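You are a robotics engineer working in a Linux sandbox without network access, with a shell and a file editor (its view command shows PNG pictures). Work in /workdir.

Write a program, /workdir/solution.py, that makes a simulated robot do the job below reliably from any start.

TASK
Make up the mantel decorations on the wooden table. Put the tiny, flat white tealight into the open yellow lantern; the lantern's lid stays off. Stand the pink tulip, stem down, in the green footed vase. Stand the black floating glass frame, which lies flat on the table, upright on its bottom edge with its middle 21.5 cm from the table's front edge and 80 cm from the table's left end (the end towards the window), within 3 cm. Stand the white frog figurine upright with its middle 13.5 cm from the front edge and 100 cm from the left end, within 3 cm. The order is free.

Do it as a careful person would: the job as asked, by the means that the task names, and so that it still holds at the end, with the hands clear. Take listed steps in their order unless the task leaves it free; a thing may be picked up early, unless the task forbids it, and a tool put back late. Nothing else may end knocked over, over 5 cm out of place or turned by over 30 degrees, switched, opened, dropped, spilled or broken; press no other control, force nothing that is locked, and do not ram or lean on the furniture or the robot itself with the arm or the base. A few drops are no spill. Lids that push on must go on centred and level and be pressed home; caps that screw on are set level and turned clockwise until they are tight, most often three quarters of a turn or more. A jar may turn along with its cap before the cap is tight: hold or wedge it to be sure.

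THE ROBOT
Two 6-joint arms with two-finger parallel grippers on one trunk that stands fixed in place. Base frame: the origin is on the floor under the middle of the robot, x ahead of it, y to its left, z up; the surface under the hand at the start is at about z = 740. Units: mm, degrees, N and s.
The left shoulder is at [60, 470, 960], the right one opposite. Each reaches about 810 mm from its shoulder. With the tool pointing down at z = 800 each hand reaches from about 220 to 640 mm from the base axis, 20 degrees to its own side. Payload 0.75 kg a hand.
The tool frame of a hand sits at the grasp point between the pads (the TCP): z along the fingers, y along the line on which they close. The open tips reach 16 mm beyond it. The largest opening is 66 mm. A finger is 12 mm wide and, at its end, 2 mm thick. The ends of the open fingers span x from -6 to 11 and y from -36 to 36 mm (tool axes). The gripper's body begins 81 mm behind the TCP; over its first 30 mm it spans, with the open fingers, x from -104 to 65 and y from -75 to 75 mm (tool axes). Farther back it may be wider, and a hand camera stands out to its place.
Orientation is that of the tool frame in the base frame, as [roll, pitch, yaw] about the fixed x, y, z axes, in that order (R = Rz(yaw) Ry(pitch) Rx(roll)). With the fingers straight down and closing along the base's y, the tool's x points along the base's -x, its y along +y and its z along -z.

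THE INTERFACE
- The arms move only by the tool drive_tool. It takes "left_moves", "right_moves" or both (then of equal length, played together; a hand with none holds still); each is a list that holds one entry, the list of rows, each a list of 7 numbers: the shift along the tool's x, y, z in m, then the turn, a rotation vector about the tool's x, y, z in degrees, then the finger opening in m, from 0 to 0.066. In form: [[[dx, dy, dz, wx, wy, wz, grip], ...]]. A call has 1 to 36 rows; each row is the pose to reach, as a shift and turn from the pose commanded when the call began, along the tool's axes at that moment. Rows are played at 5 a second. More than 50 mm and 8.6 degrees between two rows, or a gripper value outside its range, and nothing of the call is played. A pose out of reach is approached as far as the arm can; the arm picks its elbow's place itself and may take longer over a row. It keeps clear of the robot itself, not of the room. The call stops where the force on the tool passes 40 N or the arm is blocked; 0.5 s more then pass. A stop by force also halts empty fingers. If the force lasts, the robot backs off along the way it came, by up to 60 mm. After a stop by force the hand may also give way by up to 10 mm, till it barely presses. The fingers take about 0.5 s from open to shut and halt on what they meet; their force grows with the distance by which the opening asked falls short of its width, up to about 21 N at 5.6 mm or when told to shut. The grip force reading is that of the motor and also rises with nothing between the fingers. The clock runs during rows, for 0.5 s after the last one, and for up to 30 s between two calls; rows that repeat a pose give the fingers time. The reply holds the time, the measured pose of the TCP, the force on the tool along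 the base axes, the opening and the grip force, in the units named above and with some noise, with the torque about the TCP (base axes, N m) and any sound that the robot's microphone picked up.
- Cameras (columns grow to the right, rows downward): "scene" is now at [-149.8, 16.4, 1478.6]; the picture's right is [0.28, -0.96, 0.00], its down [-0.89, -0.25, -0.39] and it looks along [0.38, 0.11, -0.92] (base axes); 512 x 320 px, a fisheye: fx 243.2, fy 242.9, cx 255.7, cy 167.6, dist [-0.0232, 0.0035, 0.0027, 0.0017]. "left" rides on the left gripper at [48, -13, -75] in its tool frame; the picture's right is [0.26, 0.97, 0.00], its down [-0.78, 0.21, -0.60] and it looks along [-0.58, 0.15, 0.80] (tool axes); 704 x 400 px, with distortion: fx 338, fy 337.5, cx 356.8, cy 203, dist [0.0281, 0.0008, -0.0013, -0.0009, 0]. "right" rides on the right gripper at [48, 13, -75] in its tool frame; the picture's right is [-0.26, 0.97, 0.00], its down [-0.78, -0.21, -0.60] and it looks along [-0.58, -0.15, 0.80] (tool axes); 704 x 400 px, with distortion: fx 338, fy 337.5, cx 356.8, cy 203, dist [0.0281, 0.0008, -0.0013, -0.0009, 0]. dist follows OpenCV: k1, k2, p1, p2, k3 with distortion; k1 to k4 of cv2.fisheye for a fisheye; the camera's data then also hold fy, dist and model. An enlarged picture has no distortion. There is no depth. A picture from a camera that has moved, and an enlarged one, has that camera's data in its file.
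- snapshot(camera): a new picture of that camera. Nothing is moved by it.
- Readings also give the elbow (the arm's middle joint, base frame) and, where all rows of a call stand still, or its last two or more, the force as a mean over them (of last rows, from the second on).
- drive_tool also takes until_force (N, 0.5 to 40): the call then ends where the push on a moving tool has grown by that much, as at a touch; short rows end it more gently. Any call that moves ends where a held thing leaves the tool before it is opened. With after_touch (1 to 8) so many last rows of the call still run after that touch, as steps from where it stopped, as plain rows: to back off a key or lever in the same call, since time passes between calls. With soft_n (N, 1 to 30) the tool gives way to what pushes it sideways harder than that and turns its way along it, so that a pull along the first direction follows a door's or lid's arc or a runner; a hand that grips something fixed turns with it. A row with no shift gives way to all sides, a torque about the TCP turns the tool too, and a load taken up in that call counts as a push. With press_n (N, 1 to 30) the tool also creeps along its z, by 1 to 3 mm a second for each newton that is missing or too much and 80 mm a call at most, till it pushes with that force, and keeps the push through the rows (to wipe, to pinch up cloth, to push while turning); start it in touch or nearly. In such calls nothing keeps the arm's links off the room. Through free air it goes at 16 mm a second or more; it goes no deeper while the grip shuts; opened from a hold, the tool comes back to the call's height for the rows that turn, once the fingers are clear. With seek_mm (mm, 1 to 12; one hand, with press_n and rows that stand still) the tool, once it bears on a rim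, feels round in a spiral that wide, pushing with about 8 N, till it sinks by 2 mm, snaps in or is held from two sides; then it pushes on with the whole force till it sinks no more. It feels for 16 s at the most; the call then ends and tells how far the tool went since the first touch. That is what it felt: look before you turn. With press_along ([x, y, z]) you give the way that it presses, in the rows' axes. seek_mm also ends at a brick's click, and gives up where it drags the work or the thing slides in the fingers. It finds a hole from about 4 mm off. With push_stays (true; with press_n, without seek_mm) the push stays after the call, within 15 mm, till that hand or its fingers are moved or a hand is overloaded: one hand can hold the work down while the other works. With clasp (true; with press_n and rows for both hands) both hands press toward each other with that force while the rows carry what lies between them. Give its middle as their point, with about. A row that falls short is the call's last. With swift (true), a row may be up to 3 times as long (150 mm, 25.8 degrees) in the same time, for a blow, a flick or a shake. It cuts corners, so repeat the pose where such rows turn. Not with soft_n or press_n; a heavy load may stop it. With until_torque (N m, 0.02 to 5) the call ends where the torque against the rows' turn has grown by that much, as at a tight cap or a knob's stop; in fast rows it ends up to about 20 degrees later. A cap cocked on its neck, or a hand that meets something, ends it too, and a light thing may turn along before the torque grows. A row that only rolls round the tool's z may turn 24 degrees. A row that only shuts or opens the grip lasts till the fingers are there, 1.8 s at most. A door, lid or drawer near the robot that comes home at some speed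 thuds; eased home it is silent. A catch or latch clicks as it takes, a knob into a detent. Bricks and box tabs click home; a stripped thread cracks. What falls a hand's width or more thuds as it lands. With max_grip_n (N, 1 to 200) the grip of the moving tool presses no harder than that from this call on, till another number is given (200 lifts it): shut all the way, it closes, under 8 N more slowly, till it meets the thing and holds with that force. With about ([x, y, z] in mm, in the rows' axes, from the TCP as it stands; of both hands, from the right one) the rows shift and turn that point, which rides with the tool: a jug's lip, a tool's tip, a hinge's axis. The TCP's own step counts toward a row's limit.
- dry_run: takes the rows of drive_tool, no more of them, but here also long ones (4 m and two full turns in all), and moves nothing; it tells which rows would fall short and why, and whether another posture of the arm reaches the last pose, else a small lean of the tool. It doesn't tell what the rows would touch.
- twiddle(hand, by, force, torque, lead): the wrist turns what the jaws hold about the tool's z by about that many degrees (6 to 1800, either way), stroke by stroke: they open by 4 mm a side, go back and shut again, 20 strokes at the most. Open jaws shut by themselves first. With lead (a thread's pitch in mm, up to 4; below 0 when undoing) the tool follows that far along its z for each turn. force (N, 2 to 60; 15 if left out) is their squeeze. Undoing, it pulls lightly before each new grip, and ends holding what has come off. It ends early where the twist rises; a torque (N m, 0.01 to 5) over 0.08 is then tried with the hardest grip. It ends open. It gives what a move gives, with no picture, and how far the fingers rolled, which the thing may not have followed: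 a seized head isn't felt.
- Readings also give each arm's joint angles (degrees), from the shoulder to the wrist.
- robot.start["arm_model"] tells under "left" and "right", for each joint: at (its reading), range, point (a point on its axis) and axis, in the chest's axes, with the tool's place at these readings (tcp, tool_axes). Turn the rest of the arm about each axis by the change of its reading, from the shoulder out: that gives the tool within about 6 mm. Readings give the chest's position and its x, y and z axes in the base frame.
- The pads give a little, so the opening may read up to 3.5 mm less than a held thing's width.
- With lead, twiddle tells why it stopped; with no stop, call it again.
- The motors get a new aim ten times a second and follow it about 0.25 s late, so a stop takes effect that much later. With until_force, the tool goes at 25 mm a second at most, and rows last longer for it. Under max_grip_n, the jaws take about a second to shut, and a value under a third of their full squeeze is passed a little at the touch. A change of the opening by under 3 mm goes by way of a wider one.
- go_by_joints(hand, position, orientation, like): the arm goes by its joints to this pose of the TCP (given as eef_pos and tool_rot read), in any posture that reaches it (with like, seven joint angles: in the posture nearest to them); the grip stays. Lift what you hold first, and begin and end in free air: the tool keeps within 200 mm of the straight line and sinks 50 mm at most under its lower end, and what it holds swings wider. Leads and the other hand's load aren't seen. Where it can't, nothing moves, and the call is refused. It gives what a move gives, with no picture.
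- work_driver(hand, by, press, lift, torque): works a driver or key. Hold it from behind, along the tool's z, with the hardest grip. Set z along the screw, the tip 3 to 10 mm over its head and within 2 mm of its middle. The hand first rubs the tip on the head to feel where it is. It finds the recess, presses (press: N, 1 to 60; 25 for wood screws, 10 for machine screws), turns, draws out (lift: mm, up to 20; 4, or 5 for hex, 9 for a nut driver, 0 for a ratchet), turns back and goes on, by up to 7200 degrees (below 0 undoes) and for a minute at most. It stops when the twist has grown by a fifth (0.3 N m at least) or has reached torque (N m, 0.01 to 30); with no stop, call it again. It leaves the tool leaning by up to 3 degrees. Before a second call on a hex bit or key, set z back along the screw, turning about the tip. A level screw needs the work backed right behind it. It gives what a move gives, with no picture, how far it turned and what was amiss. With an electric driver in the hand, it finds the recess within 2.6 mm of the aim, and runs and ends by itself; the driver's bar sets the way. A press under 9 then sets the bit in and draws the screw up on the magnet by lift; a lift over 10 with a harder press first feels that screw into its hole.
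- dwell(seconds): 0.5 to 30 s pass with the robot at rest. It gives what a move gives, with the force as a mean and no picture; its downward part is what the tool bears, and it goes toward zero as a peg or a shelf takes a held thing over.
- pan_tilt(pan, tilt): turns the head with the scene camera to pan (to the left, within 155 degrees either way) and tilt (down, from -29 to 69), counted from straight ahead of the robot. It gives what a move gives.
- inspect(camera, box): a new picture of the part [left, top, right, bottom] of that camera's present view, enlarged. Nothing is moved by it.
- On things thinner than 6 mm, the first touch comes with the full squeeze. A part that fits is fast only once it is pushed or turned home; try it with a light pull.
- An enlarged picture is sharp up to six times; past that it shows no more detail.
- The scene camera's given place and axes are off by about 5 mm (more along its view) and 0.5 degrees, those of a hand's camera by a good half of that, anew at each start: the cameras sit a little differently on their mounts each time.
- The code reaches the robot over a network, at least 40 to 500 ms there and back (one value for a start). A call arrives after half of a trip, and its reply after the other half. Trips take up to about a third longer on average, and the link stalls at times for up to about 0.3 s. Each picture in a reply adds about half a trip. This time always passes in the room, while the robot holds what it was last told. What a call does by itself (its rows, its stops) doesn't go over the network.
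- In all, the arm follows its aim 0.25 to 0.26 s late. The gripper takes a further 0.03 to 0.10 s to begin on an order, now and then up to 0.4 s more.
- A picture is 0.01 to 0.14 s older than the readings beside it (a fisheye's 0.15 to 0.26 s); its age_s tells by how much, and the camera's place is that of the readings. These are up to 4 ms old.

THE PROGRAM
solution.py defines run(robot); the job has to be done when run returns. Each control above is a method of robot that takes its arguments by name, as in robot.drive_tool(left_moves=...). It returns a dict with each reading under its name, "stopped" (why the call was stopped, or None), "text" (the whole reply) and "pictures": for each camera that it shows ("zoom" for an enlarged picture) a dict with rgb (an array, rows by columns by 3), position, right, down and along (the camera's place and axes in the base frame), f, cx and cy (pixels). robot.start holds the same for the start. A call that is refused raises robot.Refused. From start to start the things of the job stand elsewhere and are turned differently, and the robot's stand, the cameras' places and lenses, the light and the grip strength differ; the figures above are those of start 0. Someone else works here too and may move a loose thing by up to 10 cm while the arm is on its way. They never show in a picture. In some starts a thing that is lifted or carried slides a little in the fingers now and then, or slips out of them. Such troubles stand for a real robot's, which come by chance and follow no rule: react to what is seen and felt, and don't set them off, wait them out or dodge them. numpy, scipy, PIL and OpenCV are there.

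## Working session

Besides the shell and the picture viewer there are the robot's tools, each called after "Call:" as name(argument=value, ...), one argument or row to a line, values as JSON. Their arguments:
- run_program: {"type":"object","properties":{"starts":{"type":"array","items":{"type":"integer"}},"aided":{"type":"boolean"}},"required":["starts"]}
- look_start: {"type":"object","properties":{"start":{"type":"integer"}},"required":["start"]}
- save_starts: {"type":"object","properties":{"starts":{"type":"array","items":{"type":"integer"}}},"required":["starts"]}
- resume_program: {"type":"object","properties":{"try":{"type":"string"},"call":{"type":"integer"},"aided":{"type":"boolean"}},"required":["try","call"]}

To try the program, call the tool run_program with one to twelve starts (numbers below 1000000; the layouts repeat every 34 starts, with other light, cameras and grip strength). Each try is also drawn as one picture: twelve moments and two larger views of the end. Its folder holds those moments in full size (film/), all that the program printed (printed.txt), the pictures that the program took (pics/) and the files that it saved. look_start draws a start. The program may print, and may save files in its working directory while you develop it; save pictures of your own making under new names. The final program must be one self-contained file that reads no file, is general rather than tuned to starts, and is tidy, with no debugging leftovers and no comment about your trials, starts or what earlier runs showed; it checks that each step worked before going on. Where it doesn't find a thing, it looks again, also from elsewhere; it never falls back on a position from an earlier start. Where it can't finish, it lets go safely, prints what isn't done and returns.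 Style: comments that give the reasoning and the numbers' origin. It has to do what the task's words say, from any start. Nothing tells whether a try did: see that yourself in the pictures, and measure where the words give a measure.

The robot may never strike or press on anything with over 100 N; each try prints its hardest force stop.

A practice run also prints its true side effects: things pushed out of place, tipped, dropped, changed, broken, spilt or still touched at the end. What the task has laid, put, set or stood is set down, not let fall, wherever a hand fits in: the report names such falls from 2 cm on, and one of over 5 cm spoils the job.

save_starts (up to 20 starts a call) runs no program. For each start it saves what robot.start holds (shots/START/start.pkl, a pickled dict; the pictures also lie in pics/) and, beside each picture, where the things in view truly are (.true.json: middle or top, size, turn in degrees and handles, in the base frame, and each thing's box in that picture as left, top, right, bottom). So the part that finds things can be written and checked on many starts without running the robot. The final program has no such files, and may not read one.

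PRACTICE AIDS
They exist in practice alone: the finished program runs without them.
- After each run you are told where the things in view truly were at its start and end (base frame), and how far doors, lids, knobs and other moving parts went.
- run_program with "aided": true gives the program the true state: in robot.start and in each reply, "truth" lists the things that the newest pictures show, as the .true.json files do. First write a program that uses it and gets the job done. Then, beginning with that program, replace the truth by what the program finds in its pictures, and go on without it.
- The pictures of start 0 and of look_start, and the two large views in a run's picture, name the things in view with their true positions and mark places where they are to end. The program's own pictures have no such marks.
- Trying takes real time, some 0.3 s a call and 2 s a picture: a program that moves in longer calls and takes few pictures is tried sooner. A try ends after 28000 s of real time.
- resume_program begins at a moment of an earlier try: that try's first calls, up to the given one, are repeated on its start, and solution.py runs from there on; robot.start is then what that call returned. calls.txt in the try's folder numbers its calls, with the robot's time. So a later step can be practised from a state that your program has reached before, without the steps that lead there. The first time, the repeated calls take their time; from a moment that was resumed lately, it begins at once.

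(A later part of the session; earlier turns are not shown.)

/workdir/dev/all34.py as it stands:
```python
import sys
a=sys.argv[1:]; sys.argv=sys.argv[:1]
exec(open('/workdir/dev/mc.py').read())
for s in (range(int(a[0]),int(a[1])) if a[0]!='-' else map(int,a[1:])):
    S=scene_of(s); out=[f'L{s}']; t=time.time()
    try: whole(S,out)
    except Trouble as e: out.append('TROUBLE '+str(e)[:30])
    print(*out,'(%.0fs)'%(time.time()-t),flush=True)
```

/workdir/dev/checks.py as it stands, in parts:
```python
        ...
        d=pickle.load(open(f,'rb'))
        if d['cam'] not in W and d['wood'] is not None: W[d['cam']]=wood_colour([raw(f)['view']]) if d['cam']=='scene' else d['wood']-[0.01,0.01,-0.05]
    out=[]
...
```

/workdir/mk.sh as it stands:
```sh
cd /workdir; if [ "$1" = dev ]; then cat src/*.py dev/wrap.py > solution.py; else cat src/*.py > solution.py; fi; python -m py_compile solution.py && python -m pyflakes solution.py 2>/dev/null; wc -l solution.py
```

```bash
cd /workdir && sed -i "s/d\['wood'\]-\[0.01,0.01,-0.05\]/d['wood']+[0,0.015,-0.04]/" dev/checks.py && sh mk.sh && awk 'length>120' solution.py; (timeout 500 python3 dev/all34.py 0 34 > /tmp/c1.txt 2>&1 & timeout 500 python3 dev/checks.py runs/040_* runs/05[1-4]_* runs/044_* runs/038_start202 runs/038_start210 > /tmp/c2.txt 2>&1; wait); grep -c . /tmp/c1.txt; grep TROUBLE /tmp/c1.txt; tail -2 /tmp/c1.txt; cat /tmp/c2.txt
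```

```text
2333 solution.py
34
L32 teal 18 tulip stem7 18 frame 18/16 t0 frog 18/13 t0 (6s)
L33 teal 15 tulip 13 sway17/32 n3 frame 18/16 t0 frog 18/13 t0 (7s)
runs/040_start214 tea ok held 0 held 0 held 0 tul ok tea ok tul ok
runs/040_start215 tea ok held 4 held 0 held 0 tul ok tea ok tul ok
runs/040_start216 tea ok held 0 held 0 tul ok tea ok tul ok
runs/040_start217 tea ok held 0 held 0 tul ok tea ok tul ok
runs/040_start218 tea ok held 0 held 0 tul ok tea ok tul ok
runs/040_start219 tea ok held 4 held 0 held 0 tul ok tea ok tul ok
runs/040_start220 tea ok held 0 held 0 tul ok tea ok tul ok
runs/040_start221 tea ok held 0 held 0 held 0 held 0 tul ok tea ok tul ok
runs/040_start222 tea ok held 2 held 0 tul ok tea ok tul ok
runs/040_start223 tea ok held 0 held 0 tul ok tea ok tul ok
runs/040_start224 tea ok held 0 held 0 tul ok tea ok tul ok
runs/040_start225 tea ok held 0 held 0 tul ok tea ok tul ok
runs/051_start233 tea ok held 0 held 0 held 0 tul ok tea ok tul ok
runs/052_start228 tea ok held 0 held 0 tul ok tea ok tul ok
runs/053_start227 tea ok held 0 held 0 held 0 tul ok tea ok tul ok
runs/054_start235 tea ok held 0 held 0 tul ok tea ok tul ok
runs/044_start227 tea ok held 0 held 0 held 0 tul ok tea ok tul ok
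runs/044_start228 tea ok held 0 held 0 tul ok tea ok tul ok
runs/044_start233 tea ok held 0 held 0 held 0 tul ok tea ok tul ok
runs/044_start235 tea ok held 0 held 0 held 0 tul ok tea ok tul ok
runs/038_start202 tea ok held 0 held 0 tul ok tea ok tul ok
runs/038_start210 tea ok held 0 held 0 tul ok tea ok tul ok
```

```bash
cd /workdir && cp solution.py solution_064.py && rm -rf src_v7 && cp -r src src_v7 && md5sum solution.py && diff solution_061.py solution.py | grep -c '^[<>]'
```

```text
780f2718ded2e66d1e2ae9e1b62c7e04  solution.py
66
```

Call:
run_program(
  starts=[262,263,264,265,266,267,268,269,270,271,272,273],
)

```text
start 262: the program ran to its end; ended at 412 s after 269 calls; force stops 0; side effects: none; picture: runs/065_start262/film.png
truly, at the start (base frame, mm): tealight middle [279.0, 490.0, 748.0], turned -73.0 degrees; ceramic lantern middle [314.0, 237.0, 848.0], turned -126.0 degrees; silk tulip middle [366.0, 359.0, 751.0], turned -90.0 degrees; footed vase middle [426.0, 543.0, 828.0], turned 3.0 degrees; floating frame middle [354.0, -80.0, 755.0], turned 90.0 degrees; framing table top [525.0, -50.0, 740.0], turned -90.0 degrees; frog figurine middle [387.0, -319.0, 790.0], turned -90.0 degrees; top rail middle [580.0, -300.0, 957.0], turned 78.0 degrees; flameless candle middle [530.0, 370.0, 791.0], turned -90.0 degrees; flameless candle middle [550.0, 480.0, 806.0], turned -90.0 degrees; glazed beach photo middle [580.0, -300.0, 853.0], turned 78.0 degrees; green candle key middle [519.0, 480.0, 760.0], slid to -0.0 (shut 0.0, open 2.0)
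truly, at the end (base frame, mm): tealight middle [312.0, 237.0, 753.0], turned -123.0 degrees; ceramic lantern middle [314.0, 237.0, 848.0], turned -126.0 degrees; silk tulip middle [418.0, 564.0, 898.0], turned -132.0 degrees; footed vase middle [426.0, 543.0, 828.0], turned 3.0 degrees; floating frame middle [416.0, 45.0, 854.0], turned 90.0 degrees; framing table top [525.0, -50.0, 740.0], turned -90.0 degrees; frog figurine middle [339.0, -155.0, 790.0], turned -88.0 degrees
truly, parts that move: green candle key slides from 0 (shut) to 2 (open) mm: -0 at the start, -0 to -0 on the way, -0 at the end; cream candle key slides from 0 (shut) to 2 (open) mm: -0 at the start, -0 to -0 on the way, -0 at the end; minute hand turns from 0 (shut) to 360 (open) degrees: 0 at the start, 0 to 0 on the way, 0 at the end; hour hand turns from 0 (shut) to 360 (open) degrees: -0 at the start, -0 to -0 on the way, -0 at the end; second hand turns from 0 (shut) to 360 (open) degrees: -0 at the start, -0 to -0 on the way, -0 at the end; winding key turns from 0 (shut) to 360 (open) degrees: 0 at the start, 0 to 0 on the way, 0 at the end
All four decorations are in place.

start 263: the program ran to its end; ended at 540 s after 312 calls; force stops 0; side effects: none; picture: runs/065_start263/film.png
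truly, at the start (base frame, mm): tealight middle [298.0, 336.0, 748.0], turned -110.0 degrees; ceramic lantern middle [345.0, 150.0, 848.0], turned -68.0 degrees; silk tulip middle [416.0, 259.0, 751.0], turned -90.0 degrees; footed vase middle [368.0, 446.0, 828.0], turned -75.0 degrees; floating frame middle [404.0, -180.0, 755.0], turned 90.0 degrees; framing table top [575.0, -150.0, 740.0], turned -90.0 degrees; frog figurine middle [289.0, -343.0, 790.0], turned -90.0 degrees; top rail middle [630.0, -400.0, 957.0], turned 78.0 degrees
truly, at the end (base frame, mm): tealight middle [344.0, 152.0, 753.0], turned -128.0 degrees; ceramic lantern middle [345.0, 150.0, 848.0], turned -68.0 degrees; silk tulip middle [361.0, 461.0, 892.0], turned -142.0 degrees; footed vase middle [368.0, 446.0, 828.0], turned -75.0 degrees; floating frame middle [467.0, -50.0, 854.0], turned 90.0 degrees; frog figurine middle [389.0, -249.0, 790.0], turned -88.0 degrees
truly, parts that move: green candle key slides from 0 (shut) to 2 (open) mm: -0 at the start, -0 to -0 on the way, -0 at the end; cream candle key slides from 0 (shut) to 2 (open) mm: -0 at the start, -0 to -0 on the way, -0 at the end; minute hand turns from 0 (shut) to 360 (open) degrees: 0 at the start, 0 to 0 on the way, 0 at the end; hour hand turns from 0 (shut) to 360 (open) degrees: -0 at the start, -0 to -0 on the way, -0 at the end; second hand turns from 0 (shut) to 360 (open) degrees: -0 at the start, -0 to -0 on the way, -0 at the end; left framing table drawer slides from 0 (shut) to 685 (open) mm: 0 at the start, 0 to 0 on the way, 0 at the end; winding key turns from 0 (shut) to 360 (open) degrees: 0 at the start, 0 to 0 on the way, 0 at the end; right framing table drawer slides from 0 (shut)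 to 685 (open) mm: 0 at the start, 0 to 0 on the way, 0 at the end
Putting the frame upright at its place: the right arm was stopped: stopped in row 14 (right hand): the held thing left the tool; the commanded pose is now the measured one.
All four decorations are in place.

start 264: the program ran to its end; ended at 544 s after 320 calls; force stops 0; side effects: none; picture: runs/065_start264/film.png
truly, at the start (base frame, mm): tealight middle [369.0, 58.0, 748.0], turned -173.0 degrees; ceramic lantern middle [509.0, 39.0, 848.0], turned -108.0 degrees; silk tulip middle [466.0, 159.0, 751.0], turned -90.0 degrees; footed vase middle [524.0, 311.0, 828.0], turned 98.0 degrees; floating frame middle [454.0, -280.0, 755.0], turned 90.0 degrees; framing table top [625.0, -250.0, 740.0], turned -90.0 degrees; frog figurine middle [408.0, -439.0, 790.0], turned -90.0 degrees; glazed poppy photo middle [453.0, -280.0, 756.0], turned 90.0 degrees; floating frame pane middle [453.0, -280.0, 754.0], turned 90.0 degrees
truly, at the end (base frame, mm): tealight middle [504.0, 39.0, 753.0], turned -161.0 degrees; ceramic lantern middle [509.0, 39.0, 848.0], turned -108.0 degrees; silk tulip middle [542.0, 304.0, 891.0], turned -125.0 degrees; footed vase middle [524.0, 311.0, 828.0], turned 98.0 degrees; floating frame middle [517.0, -155.0, 854.0], turned 89.0 degrees; framing table top [625.0, -250.0, 740.0], turned -90.0 degrees; frog figurine middle [439.0, -356.0, 790.0], turned -89.0 degrees
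truly, parts that move: second hand turns from 0 (shut) to 360 (open) degrees: -0 at the start, -0 to -0 on the way, -0 at the end; minute hand turns from 0 (shut) to 360 (open) degrees: 0 at the start, 0 to 0 on the way, 0 at the end; hour hand turns from 0 (shut) to 360 (open) degrees: -0 at the start, -0 to -0 on the way, -0 at the end; cream candle key slides from 0 (shut) to 2 (open) mm: -0 at the start, -0 to -0 on the way, -0 at the end; green candle key slides from 0 (shut) to 2 (open) mm: -0 at the start, -0 to -0 on the way, -0 at the end; left framing table drawer slides from 0 (shut) to 685 (open) mm: 0 at the start, 0 to 0 on the way, 0 at the end; winding key turns from 0 (shut) to 360 (open) degrees: 0 at the start, 0 to 0 on the way, 0 at the end; right framing table drawer slides from 0 (shut) to 685 (open) mm: 0 at the start, 0 to 0 on the way, 0 at the end
All four decorations are in place.

start 265: the program ran to its end; ended at 442 s after 262 calls; force stops 0; side effects: none; picture: runs/065_start265/film.png
truly, at the start (base frame, mm): tealight middle [321.0, 231.0, 748.0], turned 75.0 degrees; ceramic lantern middle [428.0, 167.0, 848.0], turned -90.0 degrees; silk tulip middle [466.0, 309.0, 751.0], turned -90.0 degrees; footed vase middle [439.0, 471.0, 828.0], turned 165.0 degrees; floating frame middle [454.0, -130.0, 755.0], turned 90.0 degrees; framing table top [625.0, -100.0, 740.0], turned -90.0 degrees; frog figurine middle [485.0, -313.0, 790.0], turned -90.0 degrees; top rail middle [680.0, -350.0, 957.0], turned 78.0 degrees
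truly, at the end (base frame, mm): tealight middle [370.0, 105.0, 753.0], turned -75.0 degrees; ceramic lantern middle [372.0, 105.0, 848.0], turned -94.0 degrees; silk tulip middle [455.0, 461.0, 891.0], turned -133.0 degrees; footed vase middle [439.0, 471.0, 828.0], turned 165.0 degrees; floating frame middle [521.0, 0.0, 854.0], turned 104.0 degrees; framing table top [625.0, -100.0, 740.0], turned -90.0 degrees; frog figurine middle [438.0, -200.0, 790.0], turned -87.0 degrees
truly, parts that move: green candle key slides from 0 (shut) to 2 (open) mm: -0 at the start, -0 to -0 on the way, -0 at the end; minute hand turns from 0 (shut) to 360 (open) degrees: 0 at the start, 0 to 0 on the way, 0 at the end; hour hand turns from 0 (shut) to 360 (open) degrees: -0 at the start, -0 to -0 on the way, -0 at the end; cream candle key slides from 0 (shut) to 2 (open) mm: -0 at the start, -0 to -0 on the way, -0 at the end; left framing table drawer slides from 0 (shut) to 685 (open) mm: 0 at the start, 0 to 0 on the way, 0 at the end; right framing table drawer slides from 0 (shut) to 685 (open) mm: 0 at the start, 0 to 0 on the way, 0 at the end
All four decorations are in place.

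start 266: the program ran to its end; ended at 724 s after 366 calls; force stops 0; side effects: none; picture: runs/065_start266/film.png
truly, at the start (base frame, mm): tealight middle [298.0, 402.0, 748.0], turned 88.0 degrees; ceramic lantern middle [411.0, 183.0, 848.0], turned 116.0 degrees; silk tulip middle [416.0, 309.0, 751.0], turned -90.0 degrees; footed vase middle [419.0, 464.0, 828.0], turned 82.0 degrees; floating frame middle [404.0, -130.0, 755.0], turned 90.0 degrees; framing table top [575.0, -100.0, 740.0], turned -90.0 degrees; frog figurine middle [515.0, -293.0, 790.0], turned -90.0 degrees; top rail middle [630.0, -350.0, 957.0], turned 78.0 degrees; flameless candle middle [580.0, 320.0, 791.0], turned -90.0 degrees
truly, at the end (base frame, mm): tealight middle [410.0, 187.0, 753.0], turned 57.0 degrees; ceramic lantern middle [411.0, 183.0, 848.0], turned 116.0 degrees; silk tulip middle [438.0, 462.0, 892.0], turned -110.0 degrees; footed vase middle [419.0, 464.0, 828.0], turned 82.0 degrees; floating frame middle [467.0, 0.0, 854.0], turned 89.0 degrees; frog figurine middle [384.0, -201.0, 790.0], turned -91.0 degrees
truly, parts that move: green candle key slides from 0 (shut) to 2 (open) mm: -0 at the start, -0 to -0 on the way, -0 at the end; minute hand turns from 0 (shut) to 360 (open) degrees: 0 at the start, 0 to 0 on the way, 0 at the end; hour hand turns from 0 (shut) to 360 (open) degrees: -0 at the start, -0 to -0 on the way, -0 at the end; cream candle key slides from 0 (shut) to 2 (open) mm: -0 at the start, -0 to -0 on the way, -0 at the end; left framing table drawer slides from 0 (shut) to 685 (open) mm: 0 at the start, 0 to 0 on the way, 0 at the end; second hand turns from 0 (shut) to 360 (open) degrees: -0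 at the start, -0 to -0 on the way, -0 at the end; right framing table drawer slides from 0 (shut) to 685 (open) mm: 0 at the start, 0 to 0 on the way, 0 at the end
Putting the frog at its place: the frog has tipped over.
All four decorations are in place.

start 267: the program ran to its end; ended at 517 s after 267 calls; force stops 0; side effects: none; picture: runs/065_start267/film.png
truly, at the start (base frame, mm): tealight middle [415.0, 317.0, 748.0], turned -172.0 degrees; ceramic lantern middle [467.0, 122.0, 848.0], turned 98.0 degrees; silk tulip middle [466.0, 259.0, 751.0], turned -90.0 degrees; footed vase middle [359.0, 423.0, 828.0], turned -175.0 degrees; floating frame middle [454.0, -180.0, 755.0], turned 90.0 degrees; framing table top [625.0, -150.0, 740.0], turned -90.0 degrees; frog figurine middle [370.0, -401.0, 790.0], turned -90.0 degrees; glazed poppy photo middle [453.0, -180.0, 756.0], turned 90.0 degrees; floating frame pane middle [453.0, -180.0, 754.0], turned 90.0 degrees
truly, at the end (base frame, mm): tealight middle [453.0, 126.0, 753.0], turned -79.0 degrees; ceramic lantern middle [467.0, 122.0, 848.0], turned 98.0 degrees; silk tulip middle [352.0, 438.0, 892.0], turned -137.0 degrees; footed vase middle [359.0, 423.0, 828.0], turned -175.0 degrees; floating frame middle [523.0, -53.0, 854.0], turned 90.0 degrees; frog figurine middle [437.0, -258.0, 790.0], turned -90.0 degrees
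truly, parts that move: green candle key slides from 0 (shut) to 2 (open) mm: -0 at the start, -0 to -0 on the way, -0 at the end; minute hand turns from 0 (shut) to 360 (open) degrees: 0 at the start, 0 to 0 on the way, 0 at the end; hour hand turns from 0 (shut) to 360 (open) degrees: -0 at the start, -0 to -0 on the way, -0 at the end; left framing table drawer slides from 0 (shut) to 685 (open) mm: 0 at the start, 0 to 0 on the way, 0 at the end; cream candle key slides from 0 (shut) to 2 (open) mm: -0 at the start, -0 to -0 on the way, -0 at the end; second hand turns from 0 (shut) to 360 (open) degrees: -0 at the start, -0 to -0 on the way, -0 at the end; right framing table drawer slides from 0 (shut) to 685 (open) mm: 0 at the start, 0 to 0 on the way, 0 at the end
All four decorations are in place.

start 268: the program ran to its end; ended at 547 s after 332 calls; force stops 0; side effects: none; picture: runs/065_start268/film.png
truly, at the start (base frame, mm): tealight middle [301.0, 192.0, 748.0], turned 20.0 degrees; ceramic lantern middle [420.0, 150.0, 848.0], turned -90.0 degrees; silk tulip middle [366.0, 259.0, 751.0], turned -90.0 degrees; footed vase middle [396.0, 433.0, 828.0], turned -34.0 degrees; floating frame middle [354.0, -180.0, 755.0], turned 90.0 degrees; framing table top [525.0, -150.0, 740.0], turned -90.0 degrees; frog figurine middle [321.0, -509.0, 790.0], turned -90.0 degrees; glazed poppy photo middle [353.0, -180.0, 756.0], turned 90.0 degrees; floating frame pane middle [353.0, -180.0, 754.0], turned 90.0 degrees; top rail middle [457.0, -180.0, 755.0], turned 90.0 degrees
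truly, at the end (base frame, mm): tealight middle [419.0, 154.0, 753.0], turned -53.0 degrees; ceramic lantern middle [420.0, 150.0, 848.0], turned -90.0 degrees; silk tulip middle [392.0, 449.0, 892.0], turned -146.0 degrees; footed vase middle [396.0, 433.0, 828.0], turned -34.0 degrees; floating frame middle [416.0, -53.0, 854.0], turned 90.0 degrees; frog figurine middle [338.0, -254.0, 790.0], turned -87.0 degrees; lantern lid middle [350.0, 600.0, 790.0], turned -90.0 degrees
truly, parts that move: cream candle key slides from 0 (shut) to 2 (open) mm: -0 at the start, -0 to -0 on the way, -0 at the end; minute hand turns from 0 (shut) to 360 (open) degrees: 0 at the start, 0 to 0 on the way, 0 at the end; second hand turns from 0 (shut) to 360 (open) degrees: -0 at the start, -0 to -0 on the way, -0 at the end; hour hand turns from 0 (shut) to 360 (open) degrees: -0 at the start, -0 to -0 on the way, -0 at the end; green candle key slides from 0 (shut) to 2 (open) mm: -0 at the start, -0 to -0 on the way, -0 at the end; walnut frame easel leg turns from 0 (shut) to 32 (open) degrees: -0 at the start, -0 to -0 on the way, -0 at the end; winding key turns from 0 (shut) to 360 (open) degrees: 0 at the start, 0 to 0 on the way, 0 at the end; right framing table drawer slides from 0 (shut) to 685 (open) mm: 0 at the start, 0 to 0 on the way, 0 at the end
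All four decorations are in place.

start 269: the program ran to its end; ended at 518 s after 283 calls; force stops 0; side effects: none; picture: runs/065_start269/film.png
truly, at the start (base frame, mm): tealight middle [415.0, 365.0, 748.0], turned -93.0 degrees; ceramic lantern middle [369.0, 191.0, 848.0], turned 7.0 degrees; silk tulip middle [416.0, 309.0, 751.0], turned -90.0 degrees; footed vase middle [410.0, 460.0, 828.0], turned -92.0 degrees; floating frame middle [404.0, -130.0, 755.0], turned 90.0 degrees; framing table top [575.0, -100.0, 740.0], turned -90.0 degrees; frog figurine middle [311.0, -293.0, 790.0], turned -90.0 degrees; top rail middle [630.0, -350.0, 957.0], turned 78.0 degrees
truly, at the end (base frame, mm): tealight middle [368.0, 191.0, 753.0], turned -61.0 degrees; ceramic lantern middle [369.0, 191.0, 848.0], turned 7.0 degrees; silk tulip middle [403.0, 482.0, 898.0], turned -142.0 degrees; footed vase middle [410.0, 460.0, 828.0], turned -92.0 degrees; floating frame middle [470.0, 2.0, 854.0], turned 89.0 degrees; framing table top [575.0, -100.0, 740.0], turned -90.0 degrees; frog figurine middle [387.0, -200.0, 790.0], turned -88.0 degrees
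truly, parts that move: green candle key slides from 0 (shut) to 2 (open) mm: -0 at the start, -0 to -0 on the way, -0 at the end; cream candle key slides from 0 (shut) to 2 (open) mm: -0 at the start, -0 to -0 on the way, -0 at the end; left framing table drawer slides from 0 (shut) to 685 (open) mm: 0 at the start, 0 to 0 on the way, 0 at the end; minute hand turns from 0 (shut) to 360 (open) degrees: 0 at the start, 0 to 0 on the way, 0 at the end; second hand turns from 0 (shut) to 360 (open) degrees: -0 at the start, -0 to -0 on the way, -0 at the end; right framing table drawer slides from 0 (shut) to 685 (open) mm: 0 at the start, 0 to 0 on the way, 0 at the end
Putting the frame upright at its place: the right arm was stopped: stopped in row 13 (right hand): the held thing left the tool; the commanded pose is now the measured one.
All four decorations are in place.

start 270: the program ran to its end; ended at 543 s after 309 calls; force stops 0; side effects: none; picture: runs/065_start270/film.png
truly, at the start (base frame, mm): tealight middle [317.0, 193.0, 748.0], turned -45.0 degrees; ceramic lantern middle [420.0, 150.0, 848.0], turned -90.0 degrees; silk tulip middle [366.0, 259.0, 751.0], turned -90.0 degrees; footed vase middle [314.0, 390.0, 828.0], turned 177.0 degrees; floating frame middle [354.0, -180.0, 755.0], turned 90.0 degrees; framing table top [525.0, -150.0, 740.0], turned -90.0 degrees; frog figurine middle [390.0, -491.0, 790.0], turned -90.0 degrees; glazed poppy photo middle [353.0, -180.0, 756.0], turned 90.0 degrees; floating frame pane middle [353.0, -180.0, 754.0], turned 90.0 degrees; top rail middle [457.0, -180.0, 755.0], turned 90.0 degrees
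truly, at the end (base frame, mm): tealight middle [418.0, 150.0, 753.0], turned -151.0 degrees; ceramic lantern middle [420.0, 150.0, 848.0], turned -90.0 degrees; silk tulip middle [317.0, 407.0, 893.0], turned -168.0 degrees; footed vase middle [314.0, 390.0, 828.0], turned 177.0 degrees; floating frame middle [417.0, -53.0, 854.0], turned 91.0 degrees; frog figurine middle [339.0, -253.0, 790.0], turned -89.0 degrees; lantern lid middle [350.0, 600.0, 790.0], turned -90.0 degrees
truly, parts that move: cream candle key slides from 0 (shut) to 2 (open) mm: -0 at the start, -0 to -0 on the way, -0 at the end; minute hand turns from 0 (shut) to 360 (open) degrees: 0 at the start, 0 to 0 on the way, 0 at the end; green candle key slides from 0 (shut) to 2 (open) mm: -0 at the start, -0 to -0 on the way, -0 at the end; second hand turns from 0 (shut) to 360 (open) degrees: -0 at the start, -0 to -0 on the way, -0 at the end; walnut frame easel leg turns from 0 (shut) to 32 (open) degrees: -0 at the start, -0 to -0 on the way, -0 at the end; right framing table drawer slides from 0 (shut) to 685 (open) mm: 0 at the start, 0 to 0 on the way, 0 at the end; power key slides from 0 (shut) to 2 (open) mm: -0 at the start, -0 to -0 on the way, -0 at the end
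All four decorations are in place.

start 271: the program ran to its end; ended at 405 s after 246 calls; force stops 0; side effects: none; picture: runs/065_start271/film.png
truly, at the start (base frame, mm): tealight middle [310.0, 229.0, 748.0], turned 150.0 degrees; ceramic lantern middle [423.0, 181.0, 848.0], turned 162.0 degrees; silk tulip middle [416.0, 309.0, 751.0], turned -90.0 degrees; footed vase middle [328.0, 459.0, 828.0], turned -72.0 degrees; floating frame middle [404.0, -130.0, 755.0], turned 90.0 degrees; framing table top [575.0, -100.0, 740.0], turned -90.0 degrees; frog figurine middle [370.0, -399.0, 790.0], turned -90.0 degrees; glazed poppy photo middle [403.0, -130.0, 756.0], turned 90.0 degrees; floating frame pane middle [403.0, -130.0, 754.0], turned 90.0 degrees
truly, at the end (base frame, mm): tealight middle [422.0, 182.0, 753.0], turned 180.0 degrees; ceramic lantern middle [423.0, 181.0, 848.0], turned 162.0 degrees; silk tulip middle [332.0, 440.0, 892.0], turned 161.0 degrees; footed vase middle [328.0, 459.0, 828.0], turned -72.0 degrees; floating frame middle [468.0, -4.0, 854.0], turned 89.0 degrees; framing table top [575.0, -100.0, 740.0], turned -90.0 degrees; frog figurine middle [388.0, -203.0, 790.0], turned -88.0 degrees
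truly, parts that move: green candle key slides from 0 (shut) to 2 (open) mm: -0 at the start, -0 to -0 on the way, -0 at the end; minute hand turns from 0 (shut) to 360 (open) degrees: 0 at the start, 0 to 0 on the way, 0 at the end; second hand turns from 0 (shut) to 360 (open) degrees: -0 at the start, -0 to -0 on the way, -0 at the end; hour hand turns from 0 (shut) to 360 (open) degrees: -0 at the start, -0 to -0 on the way, -0 at the end; cream candle key slides from 0 (shut) to 2 (open) mm: -0 at the start, -0 to -0 on the way, -0 at the end; left framing table drawer slides from 0 (shut) to 685 (open) mm: 0 at the start, 0 to 0 on the way, 0 at the end; right framing table drawer slides from 0 (shut) to 685 (open) mm: 0 at the start, 0 to 0 on the way, 0 at the end
All four decorations are in place.

start 272: the program ran to its end; ended at 436 s after 268 calls; force stops 0; side effects: none; picture: runs/065_start272/film.png
truly, at the start (base frame, mm): tealight middle [350.0, 417.0, 748.0], turned -89.0 degrees; ceramic lantern middle [393.0, 147.0, 848.0], turned 118.0 degrees; silk tulip middle [416.0, 259.0, 751.0], turned -90.0 degrees; footed vase middle [462.0, 419.0, 828.0], turned 160.0 degrees; floating frame middle [404.0, -180.0, 755.0], turned 90.0 degrees; framing table top [575.0, -150.0, 740.0], turned -90.0 degrees; frog figurine middle [375.0, -340.0, 790.0], turned -90.0 degrees; glazed poppy photo middle [403.0, -180.0, 756.0], turned 90.0 degrees; floating frame pane middle [403.0, -180.0, 754.0], turned 90.0 degrees
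truly, at the end (base frame, mm): tealight middle [390.0, 145.0, 753.0], turned -179.0 degrees; ceramic lantern middle [393.0, 147.0, 848.0], turned 118.0 degrees; silk tulip middle [449.0, 402.0, 896.0], turned -16.0 degrees; footed vase middle [462.0, 419.0, 828.0], turned 160.0 degrees; floating frame middle [463.0, -49.0, 854.0], turned 90.0 degrees; frog figurine middle [387.0, -249.0, 790.0], turned -87.0 degrees
truly, parts that move: green candle key slides from 0 (shut) to 2 (open) mm: -0 at the start, -0 to -0 on the way, -0 at the end; cream candle key slides from 0 (shut) to 2 (open) mm: -0 at the start, -0 to -0 on the way, -0 at the end; minute hand turns from 0 (shut) to 360 (open) degrees: 0 at the start, 0 to 0 on the way, 0 at the end; second hand turns from 0 (shut) to 360 (open) degrees: -0 at the start, -0 to -0 on the way, -0 at the end; hour hand turns from 0 (shut) to 360 (open) degrees: -0 at the start, -0 to -0 on the way, -0 at the end; left framing table drawer slides from 0 (shut) to 685 (open) mm: 0 at the start, 0 to 0 on the way, 0 at the end; right framing table drawer slides from 0 (shut) to 685 (open) mm: 0 at the start, 0 to 0 on the way, 0 at the end
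All four decorations are in place.

start 273: the program ran to its end; ended at 446 s after 257 calls; force stops 0; side effects: none; picture: runs/065_start273/film.png
truly, at the start (base frame, mm): tealight middle [290.0, 350.0, 748.0], turned -90.0 degrees; ceramic lantern middle [362.0, 181.0, 848.0], turned -68.0 degrees; silk tulip middle [366.0, 309.0, 751.0], turned -90.0 degrees; footed vase middle [302.0, 456.0, 828.0], turned -40.0 degrees; floating frame middle [354.0, -130.0, 755.0], turned 90.0 degrees; framing table top [525.0, -100.0, 740.0], turned -90.0 degrees; frog figurine middle [352.0, -452.0, 790.0], turned -90.0 degrees; glazed poppy photo middle [353.0, -130.0, 756.0], turned 90.0 degrees; floating frame pane middle [353.0, -130.0, 754.0], turned 90.0 degrees; top rail middle [457.0, -130.0, 755.0], turned 90.0 degrees
truly, at the end (base frame, mm): tealight middle [365.0, 180.0, 753.0], turned -30.0 degrees; ceramic lantern middle [362.0, 181.0, 848.0], turned -68.0 degrees; silk tulip middle [311.0, 439.0, 892.0], turned -165.0 degrees; footed vase middle [302.0, 456.0, 828.0], turned -40.0 degrees; floating frame middle [421.0, -2.0, 854.0], turned 90.0 degrees; frog figurine middle [339.0, -204.0, 790.0], turned -88.0 degrees
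truly, parts that move: green candle key slides from 0 (shut) to 2 (open) mm: -0 at the start, -0 to -0 on the way, -0 at the end; cream candle key slides from 0 (shut) to 2 (open) mm: -0 at the start, -0 to -0 on the way, -0 at the end; right framing table drawer slides from 0 (shut) to 685 (open) mm: 0 at the start, 0 to 0 on the way, 0 at the end
All four decorations are in place.
```

View /workdir/runs/065_start263/film.png

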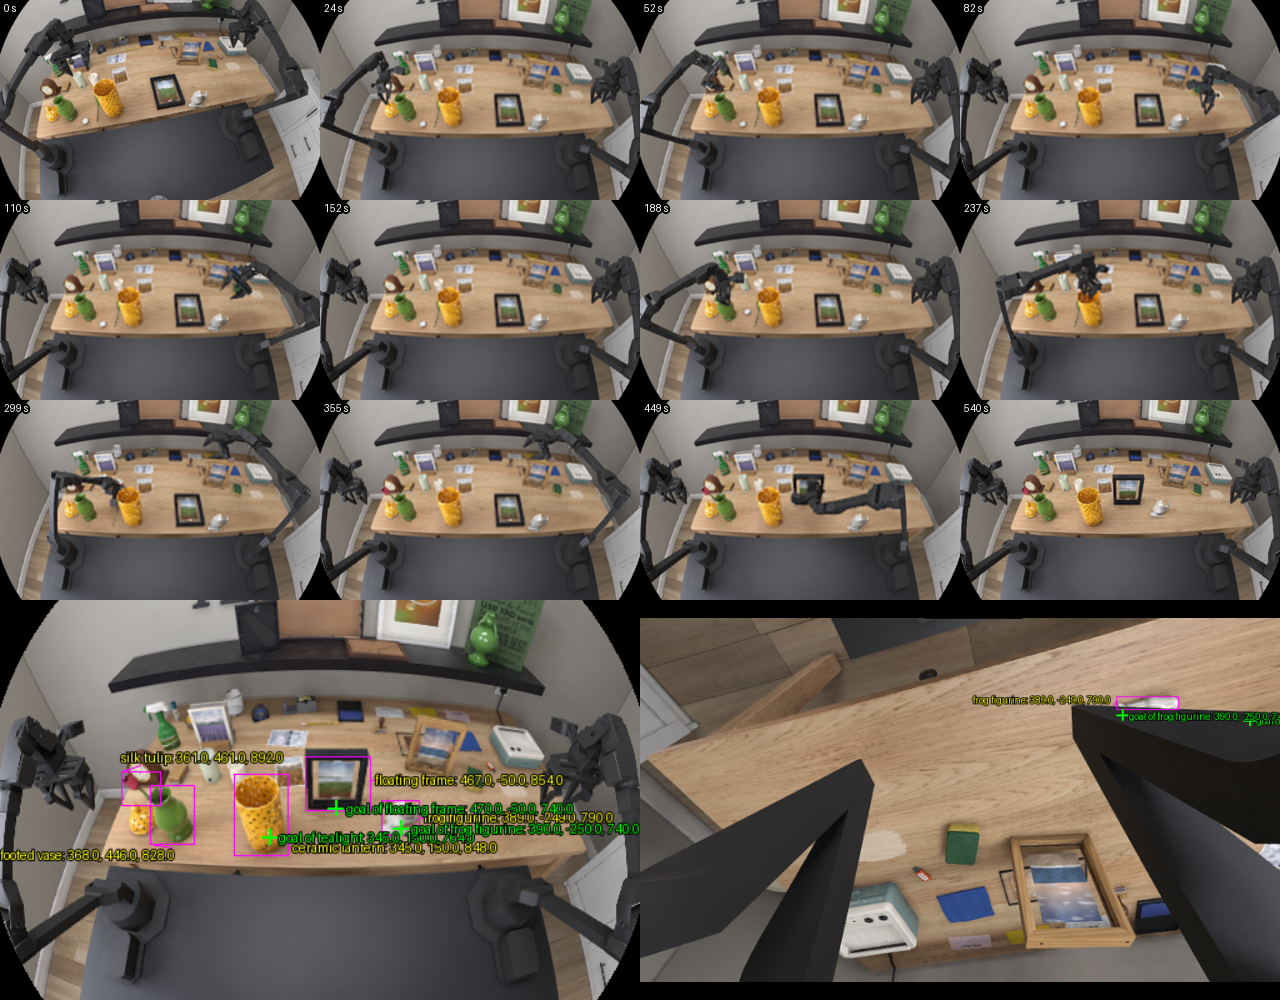

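View /workdir/runs/065_start266/film.png

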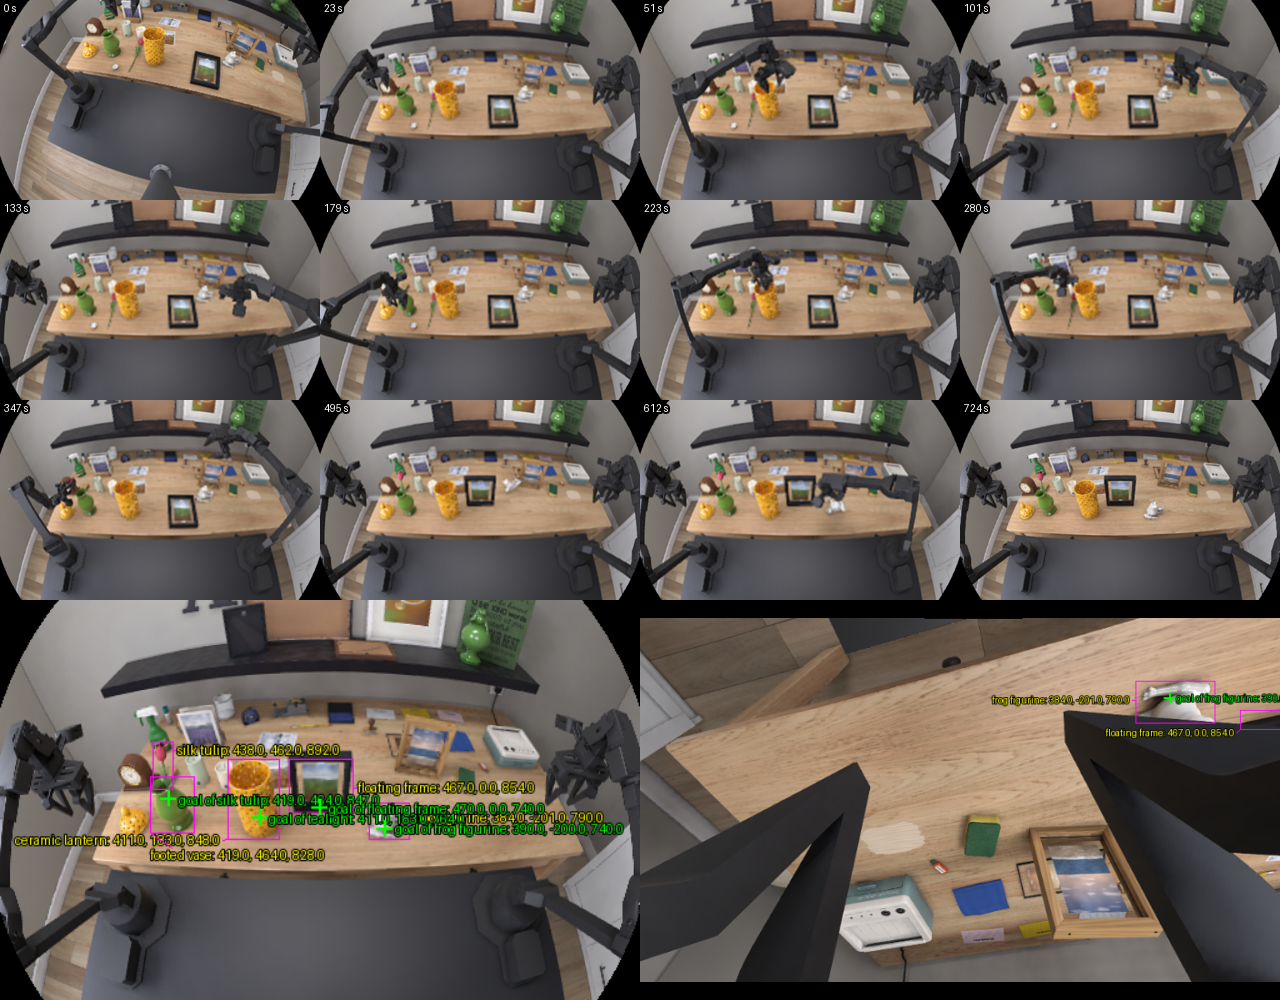

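```bash
cd /workdir; cat dev/sheet.py; for s in 263 269; do grep -n -i "stop\|left the" runs/065_start$s/calls.txt; done; grep -l "left the tool" runs/*/printed.txt | while read f; do echo $f; grep "left the tool" $f | cut -c1-110; done; ls runs/065_start266/pics | grep png | tr '\n' ' ' | tail -c 1500
```

```text
import sys,glob,cv2,numpy as np,os
run,lo,hi=sys.argv[1],int(sys.argv[2]),int(sys.argv[3]); pat=sys.argv[4] if len(sys.argv)>4 else ''
fs=[f for f in sorted(glob.glob(f'/workdir/runs/{run}/pics/*{pat}.png'),key=lambda f:int(os.path.basename(f).split('_')[0])) if lo<=int(os.path.basename(f).split('_')[0])<=hi]
H=int(os.environ.get('H',260)); rows=[[]]; w=0
for f in fs:
    im=cv2.imread(f); im=cv2.resize(im,(im.shape[1]*H//im.shape[0],H),interpolation=cv2.INTER_AREA); cv2.putText(im,os.path.basename(f)[:-4],(3,14),0,0.5,(0,0,255),2)
    if w+im.shape[1]>1950: rows.append([]); w=0
    rows[-1].append(im); w+=im.shape[1]
M=np.zeros((H*len(rows),1950,3),np.uint8)
for i,r in enumerate(rows): r=np.hstack(r); M[i*H:i*H+H,:r.shape[1]]=r
cv2.imwrite('/workdir/pics/v1.png',M); print(len(fs),M.shape)
runs/019_start128/printed.txt
Putting the frame upright at its place: the right arm was stopped: stopped in row 11 (right hand): the held th
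runs/022_start114/printed.txt
Putting the frog at its place: the right arm was stopped: stopped in row 12 (right hand): the held thing left 
Putting the frog at its place: the right arm was stopped: stopped in row 11 (right hand): the held thing left 
runs/023_start114/printed.txt
the right arm was stopped: stopped in row 1 (right hand): the held thing left the tool; the commanded pose is 
runs/024_start114/printed.txt
the right arm was stopped: stopped in row 4 (right hand): the held thing left the tool; the commanded pose is 
runs/030_start114/printed.txt
Putting the frog at its place: the right arm was stopped: stopped in row 1 (right hand): the held thing left t
Putting the frog at its place: the right arm was stopped: stopped in row 8 (right hand): the held thing left t
runs/035_start126/printed.txt
Putting the frame upright at its place: the right arm was stopped: stopped in row 20 (right hand): the held th
runs/038_start201/printed.txt
Putting the frame upright at its place: the right arm was stopped: stopped in row 12 (right hand): the held th
runs/038_start206/printed.txt
Putting the frame upright at its place: the right arm was stopped: stopped in row 17 (right hand): the held th
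runs/038_start211/printed.txt
Putting the frame upright at its place: the right arm was stopped: stopped in row 9 (right hand): the held thi
runs/043_start227/printed.txt
Putting the frame upright at its place: the right arm was stopped: stopped in row 1 (right hand): the held thi
runs/053_start227/printed.txt
Putting the frame upright at its place: the right arm was stopped: stopped in row 1 (right hand): the held thi
runs/055_start243/printed.txt
Putting the frame upright at its place: the right arm was stopped: stopped in row 10 (right hand): the held th
Putting the frog at its place: the right arm was stopped: stopped in row 31 (right hand): the held thing left 
runs/056_start243/printed.txt
Putting the frame upright at its place: the right arm was stopped: stopped in row 10 (right hand): the held th
Putting the frog at its place: the right arm was stopped: stopped in row 6 (right hand): the held thing left t
runs/060_start243/printed.txt
Putting the frog at its place: the right arm was stopped: stopped in row 12 (right hand): the held thing left 
runs/065_start263/printed.txt
Putting the frame upright at its place: the right arm was stopped: stopped in row 14 (right hand): the held th
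runs/065_start269/printed.txt
Putting the frame upright at its place: the right arm was stopped: stopped in row 13 (right hand): the held th
t.png 132_zoom.png 133_zoom.png 134_zoom.png 135_zoom.png 139_left.png 140_zoom.png 141_zoom.png 145_left.png 146_zoom.png 147_zoom.png 153_left.png 154_zoom.png 155_zoom.png 160_left.png 161_zoom.png 163_zoom.png 168_left.png 169_zoom.png 170_zoom.png 183_zoom.png 184_zoom.png 186_right.png 187_zoom.png 191_zoom.png 192_zoom.png 193_right.png 194_zoom.png 210_zoom.png 213_zoom.png 214_right.png 215_zoom.png 217_zoom.png 218_zoom.png 222_right.png 223_zoom.png 226_right.png 227_zoom.png 232_right.png 233_zoom.png 250_zoom.png 251_zoom.png 252_zoom.png 255_right.png 256_zoom.png 261_right.png 262_zoom.png 268_right.png 269_zoom.png 272_right.png 273_zoom.png 274_right.png 275_zoom.png 276_zoom.png 279_zoom.png 280_zoom.png 281_zoom.png 282_zoom.png 283_zoom.png 284_zoom.png 286_zoom.png 287_zoom.png 288_zoom.png 289_zoom.png 290_zoom.png 291_zoom.png 294_right.png 295_zoom.png 296_zoom.png 302_right.png 303_zoom.png 304_zoom.png 309_right.png 310_zoom.png 311_zoom.png 314_right.png 315_zoom.png 316_zoom.png 318_right.png 319_zoom.png 320_zoom.png 336_zoom.png 339_right.png 340_zoom.png 341_zoom.png 344_right.png 345_zoom.png 346_zoom.png 348_right.png 349_zoom.png 350_zoom.png 352_right.png 353_zoom.png 354_zoom.png 358_right.png 359_zoom.png 360_zoom.png 362_right.png 363_zoom.png 364_zoom.png 370_right.png 371_zoom.png 376_zoom.png 382_right.png 383_zoom.png 397_zoom.png 398_zoom.png 401_left.png 403_zoom.png 406_zoom.png 407_right.png 408_zoom.png 411_zoom.png 412_zoom.png 
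```

```bash
cd /workdir && H=300 python3 dev/sheet.py 065_start266 250 279
```

```text
15 (1200, 1950, 3)
```

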